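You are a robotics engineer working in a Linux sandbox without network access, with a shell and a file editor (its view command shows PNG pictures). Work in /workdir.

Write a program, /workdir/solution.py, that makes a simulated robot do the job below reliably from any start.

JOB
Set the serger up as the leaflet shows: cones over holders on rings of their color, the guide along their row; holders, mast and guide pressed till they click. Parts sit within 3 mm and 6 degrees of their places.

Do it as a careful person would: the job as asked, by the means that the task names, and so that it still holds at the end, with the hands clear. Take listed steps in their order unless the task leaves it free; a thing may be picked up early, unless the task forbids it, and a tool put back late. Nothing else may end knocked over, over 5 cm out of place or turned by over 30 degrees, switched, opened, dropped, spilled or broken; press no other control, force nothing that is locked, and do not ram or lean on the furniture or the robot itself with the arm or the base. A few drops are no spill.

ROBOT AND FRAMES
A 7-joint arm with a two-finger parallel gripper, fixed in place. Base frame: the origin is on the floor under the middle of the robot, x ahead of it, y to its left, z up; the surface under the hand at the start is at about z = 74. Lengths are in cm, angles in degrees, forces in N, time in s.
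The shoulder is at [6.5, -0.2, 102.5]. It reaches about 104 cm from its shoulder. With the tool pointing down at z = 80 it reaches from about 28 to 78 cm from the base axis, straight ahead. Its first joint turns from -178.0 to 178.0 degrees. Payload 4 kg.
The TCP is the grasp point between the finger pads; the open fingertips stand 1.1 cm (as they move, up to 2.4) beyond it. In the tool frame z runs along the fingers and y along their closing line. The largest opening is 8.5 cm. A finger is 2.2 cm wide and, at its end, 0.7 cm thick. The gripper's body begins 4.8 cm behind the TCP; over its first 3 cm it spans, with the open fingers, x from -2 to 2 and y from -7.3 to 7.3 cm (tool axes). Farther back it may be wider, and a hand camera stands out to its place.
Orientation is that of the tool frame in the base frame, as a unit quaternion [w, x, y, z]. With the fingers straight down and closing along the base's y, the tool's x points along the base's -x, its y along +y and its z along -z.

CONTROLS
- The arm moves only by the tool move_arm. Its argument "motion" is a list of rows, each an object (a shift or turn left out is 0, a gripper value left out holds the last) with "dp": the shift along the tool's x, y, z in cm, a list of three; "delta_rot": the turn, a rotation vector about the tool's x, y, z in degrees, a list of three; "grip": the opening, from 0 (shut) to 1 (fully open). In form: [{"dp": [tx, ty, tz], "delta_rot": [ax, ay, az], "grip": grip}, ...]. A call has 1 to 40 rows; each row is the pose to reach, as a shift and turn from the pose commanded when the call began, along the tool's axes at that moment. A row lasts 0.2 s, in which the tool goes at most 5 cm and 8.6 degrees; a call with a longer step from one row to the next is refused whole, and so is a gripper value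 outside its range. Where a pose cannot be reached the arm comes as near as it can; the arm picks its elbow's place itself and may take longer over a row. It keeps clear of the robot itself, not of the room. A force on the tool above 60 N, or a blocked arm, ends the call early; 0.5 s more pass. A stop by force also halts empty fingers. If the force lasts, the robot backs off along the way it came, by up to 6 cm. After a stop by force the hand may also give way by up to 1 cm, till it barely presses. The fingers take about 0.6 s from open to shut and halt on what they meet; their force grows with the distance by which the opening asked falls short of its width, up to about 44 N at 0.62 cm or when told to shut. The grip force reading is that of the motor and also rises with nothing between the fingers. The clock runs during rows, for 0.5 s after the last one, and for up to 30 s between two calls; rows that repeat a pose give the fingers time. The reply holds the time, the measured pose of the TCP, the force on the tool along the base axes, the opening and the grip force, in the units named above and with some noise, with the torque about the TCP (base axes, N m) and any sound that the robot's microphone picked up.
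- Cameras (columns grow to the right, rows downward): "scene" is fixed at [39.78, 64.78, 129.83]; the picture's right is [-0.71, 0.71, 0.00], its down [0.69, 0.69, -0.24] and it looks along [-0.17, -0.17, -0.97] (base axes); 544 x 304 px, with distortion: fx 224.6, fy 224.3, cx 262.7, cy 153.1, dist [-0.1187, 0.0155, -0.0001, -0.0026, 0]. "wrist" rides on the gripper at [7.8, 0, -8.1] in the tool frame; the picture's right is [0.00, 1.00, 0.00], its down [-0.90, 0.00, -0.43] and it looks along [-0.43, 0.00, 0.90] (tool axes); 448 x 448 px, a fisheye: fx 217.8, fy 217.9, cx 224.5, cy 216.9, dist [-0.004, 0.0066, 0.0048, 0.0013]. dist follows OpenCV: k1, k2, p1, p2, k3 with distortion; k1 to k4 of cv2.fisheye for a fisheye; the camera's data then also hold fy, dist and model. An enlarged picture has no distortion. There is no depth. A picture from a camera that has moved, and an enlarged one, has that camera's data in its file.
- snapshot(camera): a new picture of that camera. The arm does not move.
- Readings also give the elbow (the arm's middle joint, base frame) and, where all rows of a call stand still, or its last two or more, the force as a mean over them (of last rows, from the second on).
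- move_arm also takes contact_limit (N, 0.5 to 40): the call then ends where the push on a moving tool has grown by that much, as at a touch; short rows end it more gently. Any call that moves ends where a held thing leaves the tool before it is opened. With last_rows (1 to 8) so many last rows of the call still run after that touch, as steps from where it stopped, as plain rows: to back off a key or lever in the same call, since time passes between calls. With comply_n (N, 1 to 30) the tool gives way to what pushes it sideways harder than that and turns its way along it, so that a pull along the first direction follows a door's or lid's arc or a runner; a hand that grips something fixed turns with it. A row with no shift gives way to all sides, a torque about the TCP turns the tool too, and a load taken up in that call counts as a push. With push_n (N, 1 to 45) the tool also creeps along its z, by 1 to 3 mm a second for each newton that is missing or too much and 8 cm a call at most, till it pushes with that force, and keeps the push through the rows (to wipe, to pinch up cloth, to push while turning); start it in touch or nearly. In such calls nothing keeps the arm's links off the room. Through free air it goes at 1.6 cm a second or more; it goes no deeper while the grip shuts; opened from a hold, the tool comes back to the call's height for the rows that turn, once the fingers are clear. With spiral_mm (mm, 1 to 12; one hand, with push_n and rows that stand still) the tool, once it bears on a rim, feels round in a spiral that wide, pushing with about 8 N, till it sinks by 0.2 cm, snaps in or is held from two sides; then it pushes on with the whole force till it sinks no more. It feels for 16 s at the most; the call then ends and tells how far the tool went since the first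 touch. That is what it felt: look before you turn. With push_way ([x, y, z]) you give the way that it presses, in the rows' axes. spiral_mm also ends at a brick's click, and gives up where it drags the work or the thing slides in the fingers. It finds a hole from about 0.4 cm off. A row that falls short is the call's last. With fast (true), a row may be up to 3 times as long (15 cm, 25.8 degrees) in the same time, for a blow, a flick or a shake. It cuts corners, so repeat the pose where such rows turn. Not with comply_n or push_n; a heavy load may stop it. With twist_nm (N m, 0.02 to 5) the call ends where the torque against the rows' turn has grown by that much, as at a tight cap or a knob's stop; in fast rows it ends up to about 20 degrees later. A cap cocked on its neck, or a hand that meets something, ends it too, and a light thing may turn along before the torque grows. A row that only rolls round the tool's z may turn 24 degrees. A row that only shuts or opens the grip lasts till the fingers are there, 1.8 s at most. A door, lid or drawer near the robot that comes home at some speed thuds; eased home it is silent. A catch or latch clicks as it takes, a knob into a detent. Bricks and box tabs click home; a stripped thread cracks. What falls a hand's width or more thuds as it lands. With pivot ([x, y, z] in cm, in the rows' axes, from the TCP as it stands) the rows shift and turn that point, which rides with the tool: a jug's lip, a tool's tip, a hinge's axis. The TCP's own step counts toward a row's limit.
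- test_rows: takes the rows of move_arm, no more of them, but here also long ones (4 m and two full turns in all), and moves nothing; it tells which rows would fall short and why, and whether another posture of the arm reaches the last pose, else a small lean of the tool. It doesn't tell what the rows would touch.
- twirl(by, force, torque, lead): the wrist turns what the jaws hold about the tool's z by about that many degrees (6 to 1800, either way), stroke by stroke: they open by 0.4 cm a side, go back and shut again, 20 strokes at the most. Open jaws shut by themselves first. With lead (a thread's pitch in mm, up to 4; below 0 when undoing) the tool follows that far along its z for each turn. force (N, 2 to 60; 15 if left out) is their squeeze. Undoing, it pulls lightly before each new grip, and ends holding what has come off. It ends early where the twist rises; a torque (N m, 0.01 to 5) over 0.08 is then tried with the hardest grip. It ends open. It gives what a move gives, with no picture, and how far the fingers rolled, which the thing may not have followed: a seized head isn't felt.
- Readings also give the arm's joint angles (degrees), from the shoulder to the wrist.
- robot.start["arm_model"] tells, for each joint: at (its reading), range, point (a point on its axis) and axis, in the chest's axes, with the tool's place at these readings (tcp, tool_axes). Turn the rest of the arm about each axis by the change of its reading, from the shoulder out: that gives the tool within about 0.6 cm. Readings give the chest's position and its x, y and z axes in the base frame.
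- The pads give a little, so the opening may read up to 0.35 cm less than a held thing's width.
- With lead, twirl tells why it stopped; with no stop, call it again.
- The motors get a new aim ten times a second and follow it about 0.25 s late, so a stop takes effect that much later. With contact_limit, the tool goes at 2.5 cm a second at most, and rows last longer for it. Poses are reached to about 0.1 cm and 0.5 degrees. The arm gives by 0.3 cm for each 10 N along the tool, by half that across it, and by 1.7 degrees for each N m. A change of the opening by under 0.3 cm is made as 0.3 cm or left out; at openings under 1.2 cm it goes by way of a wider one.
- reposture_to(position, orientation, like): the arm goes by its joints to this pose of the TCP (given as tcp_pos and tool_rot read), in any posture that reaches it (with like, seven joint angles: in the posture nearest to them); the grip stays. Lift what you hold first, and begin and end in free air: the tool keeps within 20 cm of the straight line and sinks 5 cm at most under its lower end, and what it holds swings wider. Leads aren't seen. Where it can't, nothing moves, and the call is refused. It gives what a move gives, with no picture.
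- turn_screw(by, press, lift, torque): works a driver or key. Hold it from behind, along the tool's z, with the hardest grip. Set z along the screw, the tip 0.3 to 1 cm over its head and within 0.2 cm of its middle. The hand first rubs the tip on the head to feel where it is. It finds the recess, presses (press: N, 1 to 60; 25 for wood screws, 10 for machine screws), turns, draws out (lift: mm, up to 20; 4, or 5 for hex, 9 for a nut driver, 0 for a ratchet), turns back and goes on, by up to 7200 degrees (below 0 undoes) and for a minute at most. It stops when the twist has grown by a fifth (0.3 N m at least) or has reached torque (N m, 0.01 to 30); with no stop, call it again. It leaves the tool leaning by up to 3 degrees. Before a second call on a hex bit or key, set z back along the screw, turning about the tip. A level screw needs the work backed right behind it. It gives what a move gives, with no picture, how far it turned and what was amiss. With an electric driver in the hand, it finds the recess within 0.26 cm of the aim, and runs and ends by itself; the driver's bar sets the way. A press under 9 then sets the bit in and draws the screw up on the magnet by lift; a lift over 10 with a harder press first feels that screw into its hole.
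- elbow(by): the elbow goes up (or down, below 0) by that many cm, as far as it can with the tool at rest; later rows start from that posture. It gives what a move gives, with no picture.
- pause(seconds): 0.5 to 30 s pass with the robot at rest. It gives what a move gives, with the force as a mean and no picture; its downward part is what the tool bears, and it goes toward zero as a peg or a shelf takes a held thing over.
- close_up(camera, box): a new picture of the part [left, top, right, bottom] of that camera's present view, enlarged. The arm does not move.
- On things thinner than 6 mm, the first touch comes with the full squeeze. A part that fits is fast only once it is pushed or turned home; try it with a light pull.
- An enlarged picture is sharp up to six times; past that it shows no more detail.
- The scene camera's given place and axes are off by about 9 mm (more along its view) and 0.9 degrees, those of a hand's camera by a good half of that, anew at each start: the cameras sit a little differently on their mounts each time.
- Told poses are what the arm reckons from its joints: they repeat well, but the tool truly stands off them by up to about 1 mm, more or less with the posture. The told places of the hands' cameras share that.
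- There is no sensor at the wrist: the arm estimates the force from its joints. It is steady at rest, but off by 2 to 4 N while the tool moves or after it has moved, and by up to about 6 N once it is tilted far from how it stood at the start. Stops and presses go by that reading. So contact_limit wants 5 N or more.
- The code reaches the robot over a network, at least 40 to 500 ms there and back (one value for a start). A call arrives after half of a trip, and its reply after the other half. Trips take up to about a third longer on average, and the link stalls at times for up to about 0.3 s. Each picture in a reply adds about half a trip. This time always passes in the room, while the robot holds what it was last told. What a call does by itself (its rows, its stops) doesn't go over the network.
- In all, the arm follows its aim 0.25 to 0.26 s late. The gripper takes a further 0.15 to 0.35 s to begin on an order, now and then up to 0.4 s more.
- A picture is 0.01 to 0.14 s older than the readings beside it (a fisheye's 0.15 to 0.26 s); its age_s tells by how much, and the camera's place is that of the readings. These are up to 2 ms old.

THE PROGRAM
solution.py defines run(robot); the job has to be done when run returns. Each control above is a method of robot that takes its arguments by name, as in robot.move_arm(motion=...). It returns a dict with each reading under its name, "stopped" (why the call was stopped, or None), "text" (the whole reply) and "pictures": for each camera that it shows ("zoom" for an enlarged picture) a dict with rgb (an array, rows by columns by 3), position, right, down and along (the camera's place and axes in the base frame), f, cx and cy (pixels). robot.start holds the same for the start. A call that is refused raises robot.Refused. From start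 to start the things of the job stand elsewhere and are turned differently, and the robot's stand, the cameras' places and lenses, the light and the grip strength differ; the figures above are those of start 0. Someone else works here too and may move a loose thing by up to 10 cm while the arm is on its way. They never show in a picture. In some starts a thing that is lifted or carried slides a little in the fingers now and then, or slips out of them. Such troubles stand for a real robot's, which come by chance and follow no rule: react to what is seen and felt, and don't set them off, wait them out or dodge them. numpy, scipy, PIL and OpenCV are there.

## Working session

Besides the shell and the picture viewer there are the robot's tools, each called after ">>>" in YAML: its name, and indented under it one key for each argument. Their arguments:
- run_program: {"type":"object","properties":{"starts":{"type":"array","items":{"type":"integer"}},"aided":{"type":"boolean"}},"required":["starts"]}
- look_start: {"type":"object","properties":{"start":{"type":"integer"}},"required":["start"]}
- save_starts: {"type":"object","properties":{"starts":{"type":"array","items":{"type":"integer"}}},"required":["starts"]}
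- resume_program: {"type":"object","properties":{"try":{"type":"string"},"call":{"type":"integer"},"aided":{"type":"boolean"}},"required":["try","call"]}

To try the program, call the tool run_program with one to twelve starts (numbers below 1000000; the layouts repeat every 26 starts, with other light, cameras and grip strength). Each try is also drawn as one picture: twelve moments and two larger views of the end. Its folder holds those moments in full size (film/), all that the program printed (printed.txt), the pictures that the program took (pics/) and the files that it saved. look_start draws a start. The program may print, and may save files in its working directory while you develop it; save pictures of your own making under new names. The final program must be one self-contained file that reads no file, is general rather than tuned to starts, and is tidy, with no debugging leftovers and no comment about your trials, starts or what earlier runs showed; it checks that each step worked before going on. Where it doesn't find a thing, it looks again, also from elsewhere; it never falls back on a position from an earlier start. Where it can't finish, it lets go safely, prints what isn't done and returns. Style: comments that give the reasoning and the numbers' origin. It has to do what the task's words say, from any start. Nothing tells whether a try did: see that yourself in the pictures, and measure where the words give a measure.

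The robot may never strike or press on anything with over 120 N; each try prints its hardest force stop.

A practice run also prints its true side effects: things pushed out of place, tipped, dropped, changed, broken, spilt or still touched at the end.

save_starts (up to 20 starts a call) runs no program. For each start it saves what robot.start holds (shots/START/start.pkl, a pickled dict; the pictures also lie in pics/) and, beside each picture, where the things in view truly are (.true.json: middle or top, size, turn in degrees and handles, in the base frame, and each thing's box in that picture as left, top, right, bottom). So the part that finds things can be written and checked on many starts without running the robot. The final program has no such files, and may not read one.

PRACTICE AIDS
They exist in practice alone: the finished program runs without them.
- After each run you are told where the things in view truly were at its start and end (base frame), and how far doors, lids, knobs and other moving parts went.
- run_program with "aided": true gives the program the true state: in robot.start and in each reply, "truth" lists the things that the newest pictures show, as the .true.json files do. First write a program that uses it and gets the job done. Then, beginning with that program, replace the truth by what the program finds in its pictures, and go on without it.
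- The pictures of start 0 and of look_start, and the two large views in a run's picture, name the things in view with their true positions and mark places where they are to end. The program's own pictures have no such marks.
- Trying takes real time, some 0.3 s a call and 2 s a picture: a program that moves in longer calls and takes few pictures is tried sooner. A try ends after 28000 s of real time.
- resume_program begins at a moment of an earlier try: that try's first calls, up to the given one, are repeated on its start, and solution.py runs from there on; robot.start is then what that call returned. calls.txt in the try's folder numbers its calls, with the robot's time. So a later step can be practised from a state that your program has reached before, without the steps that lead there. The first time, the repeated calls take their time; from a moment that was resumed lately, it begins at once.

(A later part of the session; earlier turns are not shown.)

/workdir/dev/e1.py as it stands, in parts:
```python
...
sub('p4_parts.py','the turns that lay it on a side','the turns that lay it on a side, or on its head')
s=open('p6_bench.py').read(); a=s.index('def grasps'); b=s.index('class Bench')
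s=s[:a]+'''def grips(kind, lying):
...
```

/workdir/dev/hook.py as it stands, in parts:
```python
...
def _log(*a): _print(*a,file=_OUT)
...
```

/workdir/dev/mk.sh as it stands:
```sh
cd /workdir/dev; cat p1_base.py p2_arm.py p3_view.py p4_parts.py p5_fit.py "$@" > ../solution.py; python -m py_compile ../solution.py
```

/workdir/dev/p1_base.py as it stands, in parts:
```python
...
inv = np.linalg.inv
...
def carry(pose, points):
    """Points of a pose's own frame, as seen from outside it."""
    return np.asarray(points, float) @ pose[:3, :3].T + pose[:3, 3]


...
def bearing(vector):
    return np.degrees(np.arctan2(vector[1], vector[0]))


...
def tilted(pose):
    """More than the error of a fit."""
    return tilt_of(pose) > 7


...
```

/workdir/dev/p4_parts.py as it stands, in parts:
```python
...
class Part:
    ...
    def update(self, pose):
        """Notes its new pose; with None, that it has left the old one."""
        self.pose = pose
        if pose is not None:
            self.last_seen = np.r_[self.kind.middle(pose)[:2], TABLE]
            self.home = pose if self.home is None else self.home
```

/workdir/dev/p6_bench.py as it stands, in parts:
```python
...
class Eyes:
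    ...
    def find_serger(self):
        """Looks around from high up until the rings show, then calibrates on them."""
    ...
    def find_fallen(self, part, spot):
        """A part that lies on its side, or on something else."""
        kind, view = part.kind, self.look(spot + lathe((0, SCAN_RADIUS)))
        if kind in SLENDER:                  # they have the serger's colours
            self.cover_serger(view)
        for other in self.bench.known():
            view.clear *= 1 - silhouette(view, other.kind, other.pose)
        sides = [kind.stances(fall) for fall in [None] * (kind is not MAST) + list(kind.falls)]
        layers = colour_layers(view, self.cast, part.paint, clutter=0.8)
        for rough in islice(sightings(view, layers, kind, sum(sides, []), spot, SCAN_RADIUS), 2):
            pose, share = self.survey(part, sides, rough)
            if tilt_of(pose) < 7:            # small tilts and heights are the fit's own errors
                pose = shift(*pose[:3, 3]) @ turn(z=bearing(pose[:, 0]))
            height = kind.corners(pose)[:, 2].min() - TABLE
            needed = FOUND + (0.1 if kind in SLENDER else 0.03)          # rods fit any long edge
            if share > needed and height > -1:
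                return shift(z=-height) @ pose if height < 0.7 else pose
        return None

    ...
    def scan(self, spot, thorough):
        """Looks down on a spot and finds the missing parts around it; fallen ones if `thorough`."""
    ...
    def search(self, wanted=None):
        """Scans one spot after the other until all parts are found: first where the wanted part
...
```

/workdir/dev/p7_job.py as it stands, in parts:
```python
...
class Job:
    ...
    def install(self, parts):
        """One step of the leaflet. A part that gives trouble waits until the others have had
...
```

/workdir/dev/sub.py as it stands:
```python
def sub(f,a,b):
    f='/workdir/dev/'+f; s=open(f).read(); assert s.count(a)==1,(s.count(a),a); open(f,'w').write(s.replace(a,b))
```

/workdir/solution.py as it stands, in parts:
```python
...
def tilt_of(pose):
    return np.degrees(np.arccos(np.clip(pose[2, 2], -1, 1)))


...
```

```bash
cd /workdir/dev && grep -n "tilt_of(pose) < 7" p*.py && python - <<'E'
import sys
sys.path.insert(0,'/workdir/dev')
from sub import sub
sub('p6_bench.py',"            if tilt_of(pose) < 7:            # small tilts and heights are the fit's own errors","            if not tilted(pose):             # small tilts and heights are the fit's own errors")
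E
cat x_job.py | head -30; tail -22 ../runs/049_start2/solution.py 2>/dev/null; ls ../runs/049_start2; cat drop.py; cat cat.py
```

```text
p6_bench.py:389:            if tilt_of(pose) < 7:            # small tilts and heights are the fit's own errors

@dataclass
class Kind:
    name: str
    balls: np.ndarray
    width: float
    opening: float
    depth: float
    holds: list
    period: float = 0

def round_holds(z): return [((0,0,z),h) for h in range(0,360,15)]
HOLDER=Kind('cone holder',np.vstack([np.c_[lathe((0.9,1.5))[::6],np.full(6,1.1)],[(0,0,3,1.5)]]),2.35,4.2,0.7,round_holds(3.45))
CONE=Kind('serger cone',np.vstack([np.c_[lathe((1,2))[::6],np.full(6,1.3)],chain((0,0,3,3),(0,0,9,2.4),4)]),4.9,6.6,0.5,round_holds(7.0))
MAST=Kind('thread mast',chain((0,0,.6,.9),(0,0,23.8,.9),18),1.6,4.0,1.8,round_holds(20.5))
BLOCK=Kind('mast block',np.array([(x,y,1.7,2.2) for x,y in product((-2.6,0,2.6),repeat=2)]),0,0,0,[])
GUIDE=Kind('thread guide',np.vstack([chain((-12,0,1,1.1),(12,0,1,1.1),17),[(0,0,1.4,1.5)]]),2.2,4.2,1.0,[((0,0,1.6),h+d) for h in(0,180) for d in (0,-15,15)],180)
CATCHER=Kind('trim catcher',np.array([(x,y,z,1.5) for x,y,z in product((-3.9,-1.3,1.3,3.9),(-1.5,1.5),(1.2,3.8))]),.25,2.0,1.3,[((0,y,3.7),h) for y in(-2.48,2.48) for h in(0,180)]+[((x,0,3.7),h) for x in(-4.88,4.88) for h in(90,270)],180)

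@dataclass(eq=False)
class Part:
    kind: Kind
    pose: np.ndarray
    colour: str=''

class Job:
    def __init__(self, robot):
        self.robot=robot; self.arm=Arm(robot); self.mount=np.eye(4); self.serger=None; self.parts=[]
    def view(self, points=None, margin=4):
        if points is None:
SETBACKS=8
_p1=print; _lastmsg=[None]
def print(*a):
    if a==_lastmsg[0] or 'DROPPED' in str(a): _log('>>>',*a)
    else: _p1(*a)
    _lastmsg[0]=a
def _work(s):
    b=s.bench; s.eyes.find_serger(); s.eyes.search(); s.install([b.catcher])
    for p in b.parts:
        if p is not b.catcher: p.seated=True
Job.work=_work
class _Few(set):
    def add(s,p): pass
_done=_Few(); SETBACKS=14; _pl=Bench.plan; _gr=grasps
def _plan(s,part):
    global grasps
    if fallen(part.pose) and part not in _done:
        set.add(_done,part)
        grasps=lambda k,p: (g for g in _gr(k,p) if p is not part.pose or k.span(g[1])>2)
    try: return _pl(s,part)
    finally: grasps=_gr
Bench.plan=_plan
calls.txt
film
film.png
log.pkl
log.txt
pics
printed.txt
solution.py
# development only: lets chosen parts go in mid-carry, once each
_rs=np.random.default_rng(); _done=set(); _co=Job.carry_over
def _carry(s,part,place):
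    if not fallen(part.pose) and part.kind.name in DROP and part not in _done and sum(q.kind is part.kind for q in _done)<DROP[part.kind.name]:
        _done.add(part); f=s.arm.follow
        def follow(poses):
            del s.arm.follow
            d=np.cumsum([gap(a,b)[0] for a,b in zip([s.arm.pose]+poses,poses)]); n=int(np.clip(np.searchsorted(d,_rs.uniform(-5,32)),1,len(poses)-1))
            s.arm.send(poses[:n]+poses[n-1:n]); s.arm.send([s.arm.pose]*4,grip=s.arm.opening+3); s.arm.held_width=None
            raise Setback('DROPPED')
        s.arm.follow=follow
    return _co(s,part,place)
Job.carry_over=_carry
_in=Job.install
def _inst(s,parts):
    try: _in(s,parts)
    except Lost as e:
        print('LOST',e)
        for q in parts: q.seated=True
        for q in parts:
            if q.pose is None: q.pose=shift(0,0,-50); q.seated=True
        if parts[0].kind is MAST: s.bench.guide.skip=1
Job.install=lambda s,parts: None if hasattr(parts[0],'skip') else _inst(s,parts)
SETBACKS=8
_p1=print; _lastmsg=[None]
def print(*a):
    if a==_lastmsg[0] or 'DROPPED' in str(a): _log('>>>',*a)
    else: _p1(*a)
    _lastmsg[0]=a
def _work(s):
    b=s.bench; s.eyes.find_serger(); s.eyes.search(); s.install([b.catcher])
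    for p in b.parts:
        if p is not b.catcher: p.seated=True
Job.work=_work
class _Few(set):
    def add(s,p): pass
_done=_Few(); SETBACKS=14; _pl=Bench.plan; _gr=grasps
def _plan(s,part):
    global grasps
    if fallen(part.pose) and part not in _done:
        set.add(_done,part)
        grasps=lambda k,p: (g for g in _gr(k,p) if p is not part.pose or k.span(g[1])>2)
    try: return _pl(s,part)
    finally: grasps=_gr
Bench.plan=_plan
```

```bash
cd /workdir/dev && cat > cat2.py <<'E'
def _work(s):
    b=s.bench; s.eyes.find_serger()
    b.catcher.update(b.catcher.seat); b.catcher.update(None)
    s.eyes.search(); s.install([b.catcher])
    for p in b.parts:
        if p is not b.catcher: p.seated=True
Job.work=_work
E
sh mk.sh p6_bench.py p7_job.py hook.py cat2.py; tail -5 ../runs/049_start2/calls.txt
```

```text
166 426.5 s close_up
167 429.2 s move_arm
168 429.5 s close_up
169 432.1 s move_arm
170 432.3 s close_up
```

>>> resume_program:
  try: "049_start2"
  call: 169

```text
start 2: the program crashed; ended at 432 s after 0 calls; force stops 0; side effects: none; picture: runs/050_start2/film.png
truly, at the start (base frame, cm): serger cone middle [91.6, 5.5, 79.6], turned 178.0 degrees; serger cone middle [70.9, 14.0, 79.6], turned 119.0 degrees; serger cone middle [57.8, 1.4, 79.6], turned -35.0 degrees; serger cone middle [79.7, 8.7, 79.6], turned -149.0 degrees; trim catcher middle [39.1, -53.5, 76.5], turned -152.0 degrees; cone holder middle [53.3, -7.7, 76.0], turned 77.0 degrees; cone holder middle [58.0, 13.4, 76.0], turned 146.0 degrees; cone holder middle [62.4, -13.6, 76.0], turned 91.0 degrees; cone holder middle [78.2, -8.7, 76.0], turned 119.0 degrees; thread mast middle [73.8, -0.2, 87.0], turned -136.0 degrees; thread guide middle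 [45.0, -45.3, 75.2], turned 142.0 degrees
truly, at the end (base frame, cm): serger cone middle [91.6, 5.5, 79.6], turned 178.0 degrees; serger cone middle [70.9, 14.0, 79.6], turned 119.0 degrees; serger cone middle [57.8, 1.4, 79.6], turned -35.0 degrees; serger cone middle [79.7, 8.7, 79.6], turned -149.0 degrees; trim catcher middle [30.0, -31.1, 78.1], turned 133.0 degrees; cone holder middle [53.3, -7.7, 76.0], turned 77.0 degrees; cone holder middle [58.0, 13.4, 76.0], turned 146.0 degrees; cone holder middle [62.4, -13.6, 76.0], turned 91.0 degrees; cone holder middle [78.2, -8.7, 76.0], turned 119.0 degrees; thread mast middle [73.8, -0.2, 87.0], turned -136.0 degrees; thread guide middle [45.0, -45.3, 75.2], turned 142.0 degrees
Traceback (most recent call last):
  File "solution.py", line 1517, in run
    try: _run(_Spy(robot))
         ~~~~^^^^^^^^^^^^^
  File "solution.py", line 1458, in run
    job = Job(robot)
  File "solution.py", line 1512, in _i
    def _i(s,*a): _JOB.append(s); _init(s,*a)
                                  ~~~~~^^^^^^
  File "solution.py", line 1240, in __init__
    self.eyes = Eyes(robot, self.arm, self.bench)
                ~~~~^^^^^^^^^^^^^^^^^^^^^^^^^^^^^
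  File "solution.py", line 1036, in __init__
    self.lens = View(robot.start['pictures']['wrist'], self.mount)
                     ~~~~~~~~~~~~~~~~~~~~~~~^^^^^^^^^
KeyError: 'wrist'
```

```bash
cd /workdir/dev && cat >> cat2.py <<'E'
_run9=run
def run(robot):
    robot.start['pictures']={'wrist':robot.snapshot(camera='wrist')['pictures']['wrist']}
    _run9(robot)
E
sh mk.sh p6_bench.py p7_job.py hook.py cat2.py
```

```text
(no output)
```

>>> resume_program:
  try: "049_start2"
  call: 169

```text
start 2: the program ran to its end; ended at 1221 s after 196 calls; force stops 0; side effects: none; picture: runs/051_start2/film.png
truly, at the start (base frame, cm): serger cone middle [91.6, 5.5, 79.6], turned 178.0 degrees; serger cone middle [70.9, 14.0, 79.6], turned 119.0 degrees; serger cone middle [57.8, 1.4, 79.6], turned -35.0 degrees; serger cone middle [79.7, 8.7, 79.6], turned -149.0 degrees; trim catcher middle [39.1, -53.5, 76.5], turned -152.0 degrees; cone holder middle [53.3, -7.7, 76.0], turned 77.0 degrees; cone holder middle [58.0, 13.4, 76.0], turned 146.0 degrees; cone holder middle [62.4, -13.6, 76.0], turned 91.0 degrees; cone holder middle [78.2, -8.7, 76.0], turned 119.0 degrees; thread mast middle [73.8, -0.2, 87.0], turned -136.0 degrees; thread guide middle [45.0, -45.3, 75.2], turned 142.0 degrees
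truly, at the end (base frame, cm): serger cone middle [91.6, 5.5, 79.6], turned 178.0 degrees; serger cone middle [70.9, 14.0, 79.6], turned 119.0 degrees; serger cone middle [57.8, 1.4, 79.6], turned -35.0 degrees; serger cone middle [79.7, 8.7, 79.6], turned -149.0 degrees; trim catcher middle [30.2, -31.1, 77.5], turned 135.0 degrees; cone holder middle [53.3, -7.7, 76.0], turned 77.0 degrees; cone holder middle [58.0, 13.4, 76.0], turned 146.0 degrees; cone holder middle [62.4, -13.6, 76.0], turned 91.0 degrees; cone holder middle [78.2, -8.7, 76.0], turned 119.0 degrees; thread mast middle [73.8, -0.2, 87.0], turned -136.0 degrees; thread guide middle [45.0, -45.3, 75.2], turned 142.0 degrees
trim catcher: the arm stopped short (out of reach)
The serger is set up.
```

```bash
cd /workdir && sh dev/mk.sh p6_bench.py p7_job.py && cp solution.py dev/final_v2.py && awk 'length>110{print FILENAME": "FNR": "length}' solution.py; tail -12 solution.py; md5sum solution.py
```

```text
            self.install(parts)
        self.eyes.hover(carry(bench.serger, (0, 20, 0)))     # well clear, over the emptied table


def run(robot):
    job = Job(robot)
    try:
        job.work()
    except (Lost, Setback, robot.Refused) as reason:
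        print(f'Stopped: {reason}.')
    missing = [str(part) for part in job.bench.parts if part.kind.holds and not part.seated]
    print('Not in place: ' + ', '.join(missing) if missing else 'The serger is set up.')
2339d701339ab86d96a748d7b3363bb3  solution.py
```

>>> run_program:
  starts: [116,117,118,119,120,121,122,123,124,125,126,127]

```text
start 116: the program ran to its end; ended at 602 s after 381 calls; force stops 0; side effects: none; picture: runs/052_start116/film.png
truly, at the start (base frame, cm): serger cone middle [51.8, 43.1, 79.6], turned -104.0 degrees; serger cone middle [39.9, 61.1, 79.6], turned 62.0 degrees; serger cone middle [57.0, 66.8, 79.6], turned -71.0 degrees; serger cone middle [63.8, 34.9, 79.6], turned -174.0 degrees; cone holder middle [39.9, 47.9, 76.0], turned 151.0 degrees; cone holder middle [49.7, 35.1, 76.0], turned -89.0 degrees; cone holder middle [43.5, 27.1, 76.0], turned -158.0 degrees; cone holder middle [77.3, 19.8, 76.0], turned 24.0 degrees; thread mast middle [59.4, 55.2, 87.0], turned -116.0 degrees; thread guide middle [52.8, -20.3, 75.2], turned 148.0 degrees; mast block middle [59.4, 55.2, 75.7], turned -116.0 degrees
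truly, at the end (base frame, cm): serger cone middle [44.8, 21.1, 82.8], turned -119.0 degrees; serger cone middle [52.4, 21.1, 82.8], turned 32.0 degrees; serger cone middle [60.1, 21.2, 82.8], turned -146.0 degrees; serger cone middle [67.6, 21.1, 82.8], turned -173.0 degrees; trim catcher middle [48.4, -5.8, 77.5], turned 0.0 degrees; thread mast middle [56.3, 16.3, 89.8], turned 120.0 degrees; thread guide middle [56.3, 16.3, 101.5], turned 180.0 degrees; mast block middle [59.4, 55.2, 75.7], turned -116.0 degrees
The serger is set up.

start 117: the program ran to its end; ended at 624 s after 400 calls; force stops 0; side effects: none; picture: runs/052_start117/film.png
truly, at the start (base frame, cm): serger cone middle [45.5, 25.9, 79.6], turned 28.0 degrees; serger cone middle [37.0, 49.8, 79.6], turned 18.0 degrees; serger cone middle [62.4, 58.2, 79.6], turned -9.0 degrees; serger cone middle [48.8, 45.2, 79.6], turned -76.0 degrees; trim catcher middle [47.5, -26.5, 76.5], turned -51.0 degrees; cone holder middle [41.0, 35.3, 76.0], turned 105.0 degrees; cone holder middle [32.2, 39.3, 76.0], turned -31.0 degrees; cone holder middle [58.2, 24.9, 76.0], turned -100.0 degrees; cone holder middle [65.6, 29.9, 76.0], turned -93.0 degrees; thread mast middle [64.2, 44.0, 87.0], turned -75.0 degrees; thread guide middle [61.6, -22.8, 75.2], turned 103.0 degrees
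truly, at the end (base frame, cm): serger cone middle [39.9, 16.0, 82.8], turned 13.0 degrees; serger cone middle [47.5, 16.0, 82.8], turned -28.0 degrees; serger cone middle [55.1, 16.0, 82.8], turned -84.0 degrees; serger cone middle [62.7, 16.0, 82.8], turned -76.0 degrees; trim catcher middle [43.4, -10.7, 77.5], turned -179.0 degrees; thread mast middle [51.3, 11.3, 89.8], turned 0.0 degrees; thread guide middle [51.3, 11.3, 101.5], turned -180.0 degrees; mast block middle [64.2, 44.0, 75.7], turned -75.0 degrees
holder: things are no longer where they were
The serger is set up.

start 118: the program ran to its end; ended at 772 s after 451 calls; force stops 0; side effects: none; picture: runs/052_start118/film.png
truly, at the start (base frame, cm): serger cone middle [38.9, -13.6, 79.6], turned -35.0 degrees; serger cone middle [82.2, 11.6, 79.6], turned 23.0 degrees; serger cone middle [65.5, 3.6, 79.6], turned 146.0 degrees; serger cone middle [73.6, -2.9, 79.6], turned -97.0 degrees; trim catcher middle [32.3, -62.9, 76.5], turned 11.0 degrees; cone holder middle [56.8, -5.7, 76.0], turned 167.0 degrees; cone holder middle [56.6, -17.8, 76.0], turned 158.0 degrees; cone holder middle [92.2, -7.7, 76.0], turned 70.0 degrees; cone holder middle [70.1, -27.6, 76.0], turned 30.0 degrees; thread mast middle [76.4, -16.8, 87.0], turned -137.0 degrees
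truly, at the end (base frame, cm): serger cone middle [46.7, -16.9, 82.8], turned -34.0 degrees; serger cone middle [52.0, -22.4, 82.8], turned -37.0 degrees; serger cone middle [57.3, -27.7, 82.8], turned 145.0 degrees; serger cone middle [62.8, -33.1, 82.8], turned -98.0 degrees; trim catcher middle [30.2, -38.0, 77.5], turned 135.0 degrees; thread mast middle [51.3, -28.3, 89.8], turned -60.0 degrees; thread guide middle [51.3, -28.3, 101.5], turned 135.0 degrees; mast block middle [76.4, -16.8, 75.7], turned -137.0 degrees
guide: things are no longer where they were
The serger is set up.

start 119: the program ran to its end; ended at 819 s after 431 calls; force stops 0; side effects: none; picture: runs/052_start119/film.png
truly, at the start (base frame, cm): serger cone middle [46.4, 37.5, 79.6], turned -87.0 degrees; serger cone middle [38.2, 41.5, 79.6], turned -86.0 degrees; serger cone middle [36.3, 28.3, 79.6], turned -79.0 degrees; serger cone middle [51.6, 52.1, 79.6], turned 39.0 degrees; cone holder middle [70.7, 24.5, 76.0], turned 100.0 degrees; cone holder middle [47.7, 64.1, 76.0], turned 36.0 degrees; cone holder middle [70.7, 15.4, 76.0], turned -123.0 degrees; cone holder middle [47.0, 26.7, 76.0], turned -20.0 degrees; thread mast middle [59.7, 41.3, 87.0], turned -81.0 degrees; thread guide middle [68.3, -11.5, 75.2], turned -169.0 degrees; mast block middle [59.7, 41.3, 75.7], turned -81.0 degrees
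truly, at the end (base frame, cm): serger cone middle [39.9, 16.1, 82.8], turned -102.0 degrees; serger cone middle [47.5, 16.1, 82.8], turned -95.0 degrees; serger cone middle [55.1, 16.0, 82.8], turned -79.0 degrees; serger cone middle [62.7, 16.0, 82.8], turned 39.0 degrees; trim catcher middle [43.3, -10.7, 77.5], turned -179.0 degrees; thread mast middle [51.3, 11.3, 89.8], turned -30.0 degrees; thread guide middle [51.3, 11.3, 101.5], turned 1.0 degrees; mast block middle [59.6, 41.3, 75.7], turned -81.0 degrees
The serger is set up.

start 120: the program ran to its end; ended at 741 s after 411 calls; force stops 0; side effects: none; picture: runs/052_start120/film.png
truly, at the start (base frame, cm): serger cone middle [42.3, 29.2, 79.6], turned -177.0 degrees; serger cone middle [37.5, 46.2, 79.6], turned -15.0 degrees; serger cone middle [62.1, 20.6, 79.6], turned -164.0 degrees; serger cone middle [50.7, 43.6, 79.6], turned 156.0 degrees; trim catcher middle [40.0, -42.5, 76.5], turned 40.0 degrees; cone holder middle [56.0, 31.4, 76.0], turned -18.0 degrees; cone holder middle [41.2, 16.2, 76.0], turned -7.0 degrees; cone holder middle [51.3, 12.7, 76.0], turned 56.0 degrees; cone holder middle [63.1, 45.8, 76.0], turned -150.0 degrees; thread mast middle [69.1, 30.5, 87.0], turned -95.0 degrees; mast block middle [69.1, 30.5, 75.7], turned -95.0 degrees
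truly, at the end (base frame, cm): serger cone middle [40.0, 6.1, 82.8], turned 153.0 degrees; serger cone middle [47.6, 6.0, 82.8], turned -75.0 degrees; serger cone middle [55.2, 6.0, 82.8], turned -134.0 degrees; serger cone middle [62.8, 6.0, 82.8], turned 141.0 degrees; trim catcher middle [43.3, -20.7, 77.5], turned 1.0 degrees; thread mast middle [51.3, 1.3, 89.8], turned 165.0 degrees; thread guide middle [51.3, 1.3, 101.5], turned -180.0 degrees
guide: things are no longer where they were
The serger is set up.

start 121: the program ran to its end; ended at 879 s after 492 calls; force stops 0; side effects: none; picture: runs/052_start121/film.png
truly, at the start (base frame, cm): serger cone middle [4.2, 56.8, 79.6], turned -49.0 degrees; serger cone middle [-6.5, 62.0, 79.6], turned -30.0 degrees; serger cone middle [5.5, 44.5, 79.6], turned -157.0 degrees; serger cone middle [-2.7, 49.3, 79.6], turned 141.0 degrees; trim catcher middle [53.6, 11.4, 76.5], turned -37.0 degrees; cone holder middle [10.3, 36.6, 76.0], turned 169.0 degrees; cone holder middle [13.7, 50.6, 76.0], turned -19.0 degrees; cone holder middle [17.2, 60.5, 76.0], turned -17.0 degrees; cone holder middle [25.7, 65.8, 76.0], turned 5.0 degrees; thread mast middle [13.2, 76.5, 87.0], turned -75.0 degrees; thread guide middle [49.0, 23.9, 75.2], turned 31.0 degrees
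truly, at the end (base frame, cm): serger cone middle [16.9, 39.5, 82.8], turned -67.0 degrees; serger cone middle [22.3, 45.0, 82.8], turned -45.0 degrees; serger cone middle [27.7, 50.2, 82.8], turned -18.0 degrees; serger cone middle [33.2, 55.6, 82.8], turned 109.0 degrees; trim catcher middle [38.2, 23.0, 77.5], turned -134.0 degrees; thread mast middle [28.3, 44.3, 89.8], turned 165.0 degrees; thread guide middle [28.3, 44.3, 101.5], turned -135.0 degrees; mast block middle [13.2, 76.5, 75.7], turned -75.0 degrees
green cone: it slipped out of the fingers
green cone: it slipped out of the fingers
The serger is set up.

start 122: the program ran to its end; ended at 721 s after 384 calls; force stops 0; side effects: none; picture: runs/052_start122/film.png
truly, at the start (base frame, cm): serger cone middle [17.5, 62.3, 79.6], turned -42.0 degrees; serger cone middle [-3.7, 65.9, 79.6], turned -119.0 degrees; serger cone middle [17.3, 43.1, 79.6], turned 80.0 degrees; serger cone middle [7.9, 74.4, 79.6], turned 156.0 degrees; trim catcher middle [64.3, -2.1, 76.5], turned 155.0 degrees; cone holder middle [6.3, 48.3, 76.0], turned 144.0 degrees; cone holder middle [23.8, 51.1, 76.0], turned 93.0 degrees; cone holder middle [17.2, 28.9, 76.0], turned 50.0 degrees; cone holder middle [36.0, 55.8, 76.0], turned 96.0 degrees; thread mast middle [23.6, 73.6, 87.0], turned -46.0 degrees
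truly, at the end (base frame, cm): serger cone middle [24.1, 32.5, 82.8], turned -57.0 degrees; serger cone middle [29.4, 37.8, 82.8], turned -164.0 degrees; serger cone middle [34.8, 43.3, 82.8], turned 95.0 degrees; serger cone middle [40.2, 48.6, 82.8], turned 81.0 degrees; trim catcher middle [45.4, 15.9, 77.5], turned 46.0 degrees; thread mast middle [35.4, 37.2, 89.8], turned 29.0 degrees; thread guide middle [35.4, 37.2, 101.5], turned -135.0 degrees
The serger is set up.

start 123: the program ran to its end; ended at 609 s after 387 calls; force stops 0; side effects: none; picture: runs/052_start123/film.png
truly, at the start (base frame, cm): serger cone middle [74.6, -14.3, 79.6], turned -88.0 degrees; serger cone middle [49.7, -3.0, 79.6], turned -118.0 degrees; serger cone middle [62.7, 2.6, 79.6], turned -99.0 degrees; serger cone middle [74.1, 11.2, 79.6], turned -16.0 degrees; trim catcher middle [20.2, -50.0, 76.5], turned 172.0 degrees; cone holder middle [62.2, 15.2, 76.0], turned 41.0 degrees; cone holder middle [55.3, 9.9, 76.0], turned -74.0 degrees; cone holder middle [72.5, -1.0, 76.0], turned -119.0 degrees; cone holder middle [62.3, -11.4, 76.0], turned 79.0 degrees; thread mast middle [82.8, -6.2, 87.0], turned -123.0 degrees; thread guide middle [45.8, -47.3, 75.2], turned -46.0 degrees
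truly, at the end (base frame, cm): serger cone middle [46.6, -9.8, 82.8], turned -88.0 degrees; serger cone middle [52.0, -15.1, 82.8], turned -133.0 degrees; serger cone middle [57.4, -20.5, 82.8], turned -100.0 degrees; serger cone middle [62.8, -25.8, 82.8], turned -46.0 degrees; trim catcher middle [30.1, -31.3, 77.5], turned 137.0 degrees; thread mast middle [51.3, -21.2, 89.8], turned -60.0 degrees; thread guide middle [51.3, -21.2, 101.5], turned -45.0 degrees; mast block middle [82.8, -6.3, 75.7], turned -123.0 degrees
The serger is set up.

start 124: the program ran to its end; ended at 727 s after 393 calls; force stops 0; side effects: none; picture: runs/052_start124/film.png
truly, at the start (base frame, cm): serger cone middle [23.2, 65.0, 79.6], turned -15.0 degrees; serger cone middle [21.9, 47.1, 79.6], turned -39.0 degrees; serger cone middle [40.2, 42.2, 79.6], turned -154.0 degrees; serger cone middle [12.9, 51.6, 79.6], turned 39.0 degrees; trim catcher middle [68.5, -7.5, 76.5], turned -111.0 degrees; cone holder middle [38.2, 14.3, 76.0], turned -32.0 degrees; cone holder middle [31.5, 35.6, 76.0], turned -57.0 degrees; cone holder middle [25.0, 28.8, 76.0], turned 15.0 degrees; cone holder middle [45.9, 52.7, 76.0], turned -155.0 degrees; thread mast middle [35.8, 56.8, 87.0], turned -27.0 degrees; thread guide middle [72.6, 14.7, 75.2], turned 67.0 degrees
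truly, at the end (base frame, cm): serger cone middle [38.2, 25.4, 82.8], turned -46.0 degrees; serger cone middle [43.6, 30.8, 82.8], turned -69.0 degrees; serger cone middle [48.8, 36.2, 82.8], turned -109.0 degrees; serger cone middle [54.3, 41.5, 82.8], turned 53.0 degrees; trim catcher middle [59.5, 8.9, 77.5], turned 46.0 degrees; thread mast middle [49.5, 30.1, 89.8], turned 45.0 degrees; thread guide middle [49.5, 30.1, 101.5], turned 45.0 degrees; mast block middle [35.8, 56.8, 75.7], turned -27.0 degrees
The serger is set up.

start 125: the program ran to its end; ended at 675 s after 388 calls; force stops 0; side effects: none; picture: runs/052_start125/film.png
truly, at the start (base frame, cm): serger cone middle [63.6, -17.9, 79.6], turned -150.0 degrees; serger cone middle [54.4, 4.7, 79.6], turned 9.0 degrees; serger cone middle [41.2, -14.5, 79.6], turned 44.0 degrees; serger cone middle [72.4, -12.1, 79.6], turned -76.0 degrees; trim catcher middle [6.4, -66.1, 76.5], turned 109.0 degrees; cone holder middle [56.7, -45.1, 76.0], turned 151.0 degrees; cone holder middle [27.5, -20.4, 76.0], turned -121.0 degrees; cone holder middle [42.6, -24.7, 76.0], turned -150.0 degrees; cone holder middle [57.3, -28.0, 76.0], turned -135.0 degrees; thread mast middle [69.2, -27.4, 87.0], turned -127.0 degrees; thread guide middle [12.1, -55.9, 75.2], turned 140.0 degrees
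truly, at the end (base frame, cm): serger cone middle [32.5, -24.1, 82.8], turned 165.0 degrees; serger cone middle [37.8, -29.5, 82.8], turned -36.0 degrees; serger cone middle [43.2, -34.8, 82.8], turned 58.0 degrees; serger cone middle [48.5, -40.1, 82.8], turned -62.0 degrees; trim catcher middle [16.2, -45.2, 77.5], turned 136.0 degrees; thread mast middle [37.2, -35.4, 89.8], turned -60.0 degrees; thread guide middle [37.2, -35.4, 101.5], turned 135.0 degrees; mast block middle [69.2, -27.4, 75.7], turned -127.0 degrees
The serger is set up.

start 126: the program ran to its end; ended at 784 s after 404 calls; force stops 0; side effects: none; picture: runs/052_start126/film.png
truly, at the start (base frame, cm): serger cone middle [49.5, 35.1, 79.6], turned -158.0 degrees; serger cone middle [48.3, 62.9, 79.6], turned 152.0 degrees; serger cone middle [70.0, 29.6, 79.6], turned -44.0 degrees; serger cone middle [37.1, 30.6, 79.6], turned -151.0 degrees; trim catcher middle [69.2, -24.9, 76.5], turned 30.0 degrees; cone holder middle [58.9, 43.0, 76.0], turned -140.0 degrees; cone holder middle [46.7, 47.1, 76.0], turned -71.0 degrees; cone holder middle [58.5, 27.1, 76.0], turned -79.0 degrees; cone holder middle [70.9, 39.8, 76.0], turned 22.0 degrees; thread mast middle [64.3, 53.9, 87.0], turned -85.0 degrees; thread guide middle [60.8, -12.5, 75.2], turned -3.0 degrees
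truly, at the end (base frame, cm): serger cone middle [44.9, 21.1, 82.8], turned -173.0 degrees; serger cone middle [52.5, 21.0, 82.8], turned 92.0 degrees; serger cone middle [60.2, 21.0, 82.8], turned -119.0 degrees; serger cone middle [67.8, 21.0, 82.8], turned -151.0 degrees; trim catcher middle [48.3, -5.7, 77.5], turned -179.0 degrees; thread mast middle [56.3, 16.3, 89.8], turned 165.0 degrees; thread guide middle [56.3, 16.3, 101.5], turned -179.0 degrees; mast block middle [64.2, 53.9, 75.7], turned -85.0 degrees
holder: things are no longer where they were
The serger is set up.

start 127: the program ran to its end; ended at 690 s after 403 calls; force stops 0; side effects: none; picture: runs/052_start127/film.png
truly, at the start (base frame, cm): serger cone middle [35.8, 40.2, 79.6], turned -111.0 degrees; serger cone middle [50.0, 33.5, 79.6], turned -125.0 degrees; serger cone middle [38.4, 9.8, 79.6], turned 15.0 degrees; serger cone middle [48.1, 19.5, 79.6], turned 166.0 degrees; trim catcher middle [54.4, -51.8, 76.5], turned 147.0 degrees; cone holder middle [47.3, 8.4, 76.0], turned -180.0 degrees; cone holder middle [69.6, -1.4, 76.0], turned 29.0 degrees; cone holder middle [54.5, 4.5, 76.0], turned -74.0 degrees; cone holder middle [58.9, 14.3, 76.0], turned 90.0 degrees; thread mast middle [69.3, 15.1, 87.0], turned -105.0 degrees; thread guide middle [43.3, -48.5, 75.2], turned 91.0 degrees
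truly, at the end (base frame, cm): serger cone middle [39.9, -4.0, 82.8], turned 174.0 degrees; serger cone middle [47.5, -4.0, 82.8], turned -154.0 degrees; serger cone middle [55.2, -4.0, 82.8], turned 45.0 degrees; serger cone middle [62.7, -4.0, 82.8], turned -179.0 degrees; trim catcher middle [43.4, -30.8, 77.5], turned -178.0 degrees; thread mast middle [51.3, -8.7, 89.8], turned -30.0 degrees; thread guide middle [51.3, -8.7, 101.5], turned 0.0 degrees; mast block middle [69.3, 15.1, 75.7], turned -105.0 degrees
The serger is set up.
```

View /workdir/runs/052_start125/film.png

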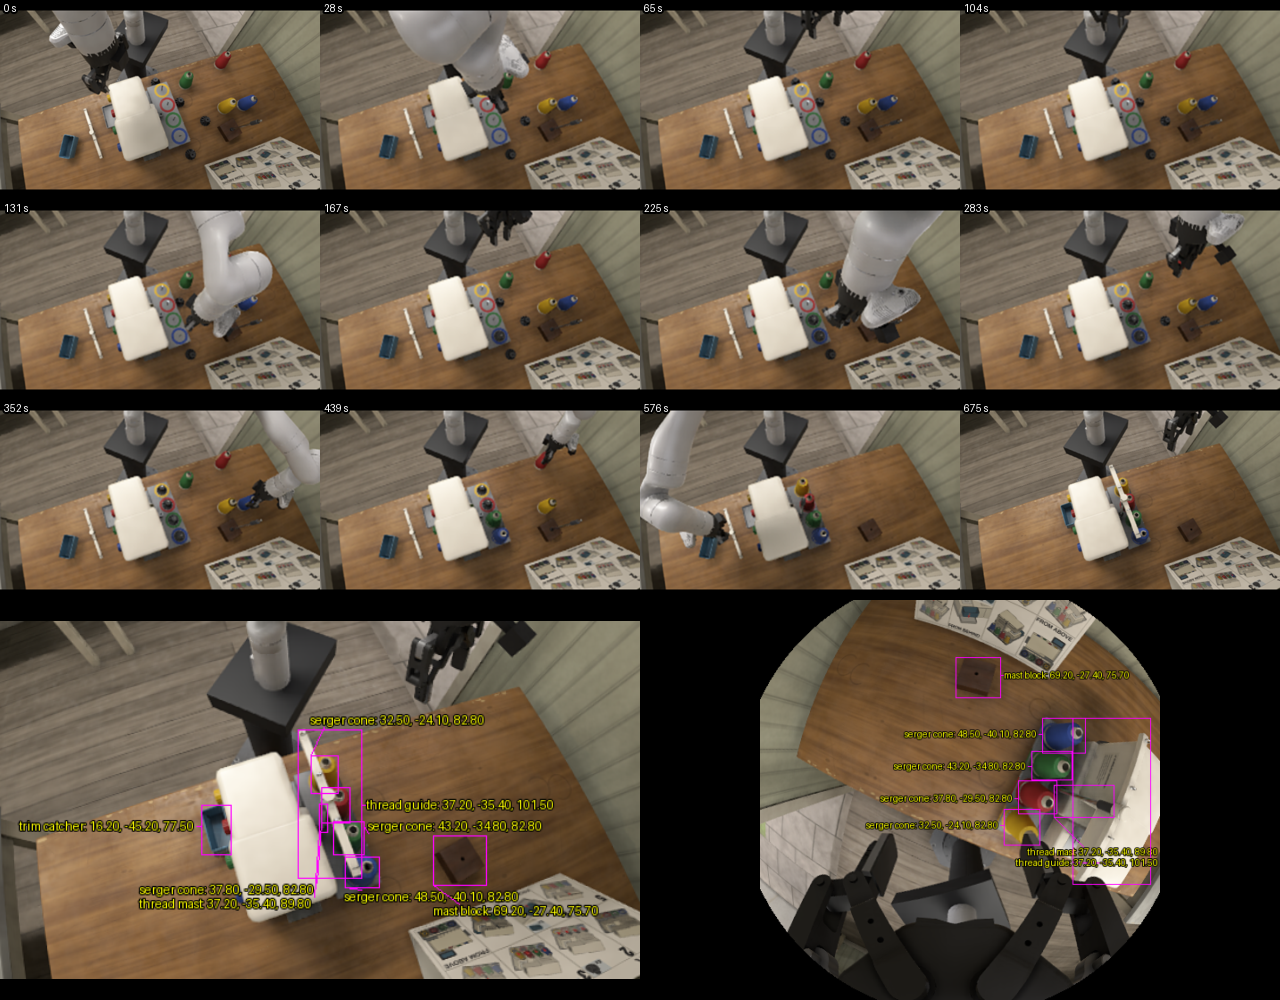

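```bash
cd /workdir && ls runs/052_start125 runs/052_start125/film; cat dev/hook.py; ls shots | head -30; cat $(ls shots/*/pics/*scene*.true.json | head -1) | head -60
```

```text
runs/052_start125:
calls.txt
film
film.png
pics
printed.txt
solution.py

runs/052_start125/film:
00_0s.png
01_28s.png
02_65s.png
03_104s.png
04_131s.png
05_167s.png
06_225s.png
07_283s.png
08_352s.png
09_439s.png
10_576s.png
11_675s.png


# ================= development hooks
import pickle as _pk, time as _tm
_LOG=[]
_OUT=open('log.txt','w',buffering=1)
_print=print
def _log(*a): _print(*a,file=_OUT)
def print(*a): _print(*a); _log('>>>',*a)
class _Spy:
    def __init__(s,r): s._r=r; s.start=r.start; s.Refused=r.Refused; s.n=0; s.last=r.start; s.truth=r.start.get('truth'); s.seen={}
    def __getattr__(s,name):
        f=getattr(s._r,name)
        def call(**k):
            import sys
            r=f(**k); s.n+=1
            st=[]; fr=sys._getframe(1)
            while fr and fr.f_code.co_name not in('run','_run'): st.append(fr.f_code.co_name); fr=fr.f_back
            st='>'.join([x for x in st[::-1] if x not in('send','follow','<lambda>','<genexpr>','work','attempt')])
            if r.get('truth') is not None: s.truth=r['truth']
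            if any(a.startswith('out of') for a in r): _log('     joints',r['joint angles'],r['elbow'])
            if 'tcp_pos' in r:
                s.last=r
                ex={a:b for a,b in r.items() if a not in('time_s','tcp_pos','tool_rot','ft_force','ft_torque','grip_width','finger_force','joint angles','elbow','chest position','chest axes','text','pictures','truth','mean force') and not a.startswith(('joints allow','stopped in')) and b is not None}
                if 'stopped' in ex: ex['stopped']=ex['stopped'].replace('the force on the tool changed by as much as was asked','TOUCH').split('; the commanded')[0]
                T=shift(); T[:3,:3]=Rotation.from_quat(np.roll(r['tool_rot'],-1)).as_matrix()
                _log(f"  #{s.n} {r['time_s']:.0f}s {st} p{r['tcp_pos']} a{np.round(hand_angles(T),1).tolist()} F{r['ft_force']} w{r['grip_width']} f{r['finger_force']:.0f} j3={r['joint angles'][2]:.0f}",{a:b for a,b in k.items() if a not in('motion','position','orientation','like','push_way')} or '',ex or '')
            for c,p in (r.get('pictures') or {}).items():
                p=dict(p); p['rgb']=cv2.imencode('.jpg',np.asarray(p['rgb'])[...,::-1],[1,97,cv2.IMWRITE_JPEG_SAMPLING_FACTOR,cv2.IMWRITE_JPEG_SAMPLING_FACTOR_444])[1]
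                J=_JOB[0] if _JOB else None
                p.update(n=s.n,tag=st,truth=r.get('truth'),tcp=s.last['tcp_pos'],rot=s.last['tool_rot'],w=s.last['grip_width'],mount=J.eyes.mount,serger=J.bench.serger,white=J.eyes.cast,parts=[(q.kind.name,q.paint,q.pose,q.seated) for q in J.bench.parts],fits=[])
                _LOG.append(p); _log(f"  #{s.n} pic {len(_LOG)-1} {st}")
            return r
        return call
_JOB=[]
_fo=fit_outline
_NM={'holder':'cone holder','cone':'serger cone','mast':'thread mast','guide':'thread guide'}
def fit_outline(views,kind,pose,play,frame=None):
    F,sh=_fo(views,kind,pose,play,frame); J=_JOB[0]
    for v,p in zip(views,_LOG[-len(views):]):
        P,_=outline(v,kind,F); p['fits'].append((v.project(carry(F,P)),np.full(len(P),sh>FOUND))); p.setdefault('args',[]).append((kind.name,pose,play,frame,F,sh,len(views)))
    ts=[t for t in (J.robot.truth or []) if t['name']==_NM.get(kind.name,kind.name)]; c=np.vstack(kind.pieces); c=carry(F,(c.min(0)+c.max(0))/2); tr=''
    if ts: t=min(ts,key=lambda t:norm(c-t['centre'])); tr=f"truth off {c-t['centre']} tilt {t['tilt']}"
    B=inv(J.arm.pose) if frame is not None else np.eye(4)
    _log(f"     fit {kind.name} {sh:.2f} at {(inv(J.bench.serger)@F)[:3,3]} tilt {tilt_of(F):.1f} moved {(B@F-B@pose)[:3,3]} {Rotation.from_matrix((B@F@inv(B@pose))[:3,:3]).as_rotvec(degrees=True).round(1)} {tr}")
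    return F,sh
_init=Job.__init__
def _i(s,*a): _JOB.append(s); _init(s,*a)
Job.__init__=_i
_run=run
def run(robot):
    np.set_printoptions(precision=2,suppress=True,linewidth=200)
    try: _run(_Spy(robot))
    finally: _pk.dump(_LOG,open('log.pkl','wb')); _log('cpu %.0f'%_tm.process_time())
_chk=Job.check
def _c(s,part,seat):
    import sys
    def tr(fr,ev,arg):
        if fr.f_code is not _chk.__code__: return None
        if ev in('return','exception') and 'miss' in fr.f_locals: _log('     miss',part.kind.name,fr.f_locals['miss'][:3,3],'%.1f'%fr.f_locals.get('angle',-1))
        return tr
    sys.settrace(tr)
    try: _chk(s,part,seat)
    finally: sys.settrace(None)
Job.check=_c
0
1
10
11
12
13
14
15
16
17
18
19
2
20
21
22
23
24
25
3
4
5
6
7
8
9
{"time_s": 0.0, "things": [{"name": "serger cone", "centre": [9.2, 78.3, 79.6], "size": [6.4, 6.1, 11.2], "yaw": 28.0, "tilt": 0, "foot_top_z": [74.0, 85.2], "box": [366, 148, 407, 177]}, {"name": "serger cone", "centre": [10.4, 64.3, 79.6], "size": [6.4, 6.1, 11.2], "yaw": -37.0, "tilt": 0, "foot_top_z": [74.0, 85.2], "box": [323, 109, 357, 145]}, {"name": "serger cone", "centre": [11.0, 46.4, 79.6], "size": [6.4, 6.1, 11.2], "yaw": 48.0, "tilt": 0, "foot_top_z": [74.0, 85.2], "box": [273, 64, 298, 102]}, {"name": "serger cone", "centre": [17.5, 55.6, 79.6], "size": [6.4, 6.1, 11.2], "yaw": 43.0, "tilt": 0, "foot_top_z": [74.0, 85.2], "box": [281, 104, 309, 140]}, {"name": "trim catcher", "centre": [65.6, 27.8, 76.5], "size": [10.0, 5.2, 5.0], "yaw": 20.0, "tilt": 0, "foot_top_z": [74.0, 79.0], "box": [58, 189, 90, 202]}, {"name": "cone holder", "centre": [-1.7, 66.0, 76.0], "size": [4.9, 4.9, 4.0], "yaw": 37.0, "tilt": 0, "foot_top_z": [74.0, 78.0], "box": [357, 98, 376, 117]}, {"name": "cone holder", "centre": [21.8, 45.1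, 76.0], "size": [4.9, 4.9, 4.0], "yaw": -30.0, "tilt": 0, "foot_top_z": [74.0, 78.0], "box": [244, 103, 263, 123]}, {"name": "cone holder", "centre": [52.5, 58.2, 76.0], "size": [4.9, 4.9, 4.0], "yaw": -32.0, "tilt": 0, "foot_top_z": [74.0, 78.0], "box": [189, 224, 211, 246]}, {"name": "cone holder", "centre": [30.1, 53.3, 76.0], "size": [4.9, 4.9, 4.0], "yaw": -51.0, "tilt": 0, "foot_top_z": [74.0, 78.0], "box": [244, 145, 263, 165]}, {"name": "thread mast", "centre": [24.8, 69.8, 87.0], "size": [1.6, 1.6, 24.4], "yaw": -48.0, "tilt": 0, "foot_top_z": [74.8, 99.2], "box": [316, 162, 359, 189]}, {"name": "thread guide", "centre": [69.1, 8.8, 75.2], "size": [25.0, 2.2, 2.5], "yaw": 33.0, "tilt": 0, "foot_top_z": [74.0, 76.5], "box": [25, 102, 66, 188]}, {"name": "mast block", "centre": [24.8, 69.8, 75.7], "size": [8.0, 8.0, 3.4], "yaw": -48.0, "tilt": 0, "foot_top_z": [74.0, 77.4], "box": [299, 167, 336, 204]}]}
```

```bash
cd /workdir/dev && cat > cat3.py <<'E'
def _work(s):
    b=s.bench; s.eyes.find_serger()
    keep=b.parts
    b.parts=[b.leaflet,b.block,b.catcher,b.guide]
    for xy in ((0,-40),(-14,-34),(20,-32),(0,-64)):
        with suppress(Setback): s.eyes.scan(carry(b.serger,(*xy,0)),False)
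        if b.catcher.pose is not None and b.guide.pose is not None: break
    s.install([b.catcher])
    for p in b.parts:
        if p is not b.catcher: p.seated=True
Job.work=_work
_ms=Job.measure_seat
def _m(s,kind,seat,pose):
    r=_ms(s,kind,seat,pose); _log('SEAT',(inv(s.bench.serger)@r)[:3,3],'serger',s.bench.serger[:3,3],bearing(s.bench.serger[:,0])); return r
Job.measure_seat=_m
E
sh mk.sh p6_bench.py p7_job.py hook.py cat3.py
```

```text
(no output)
```

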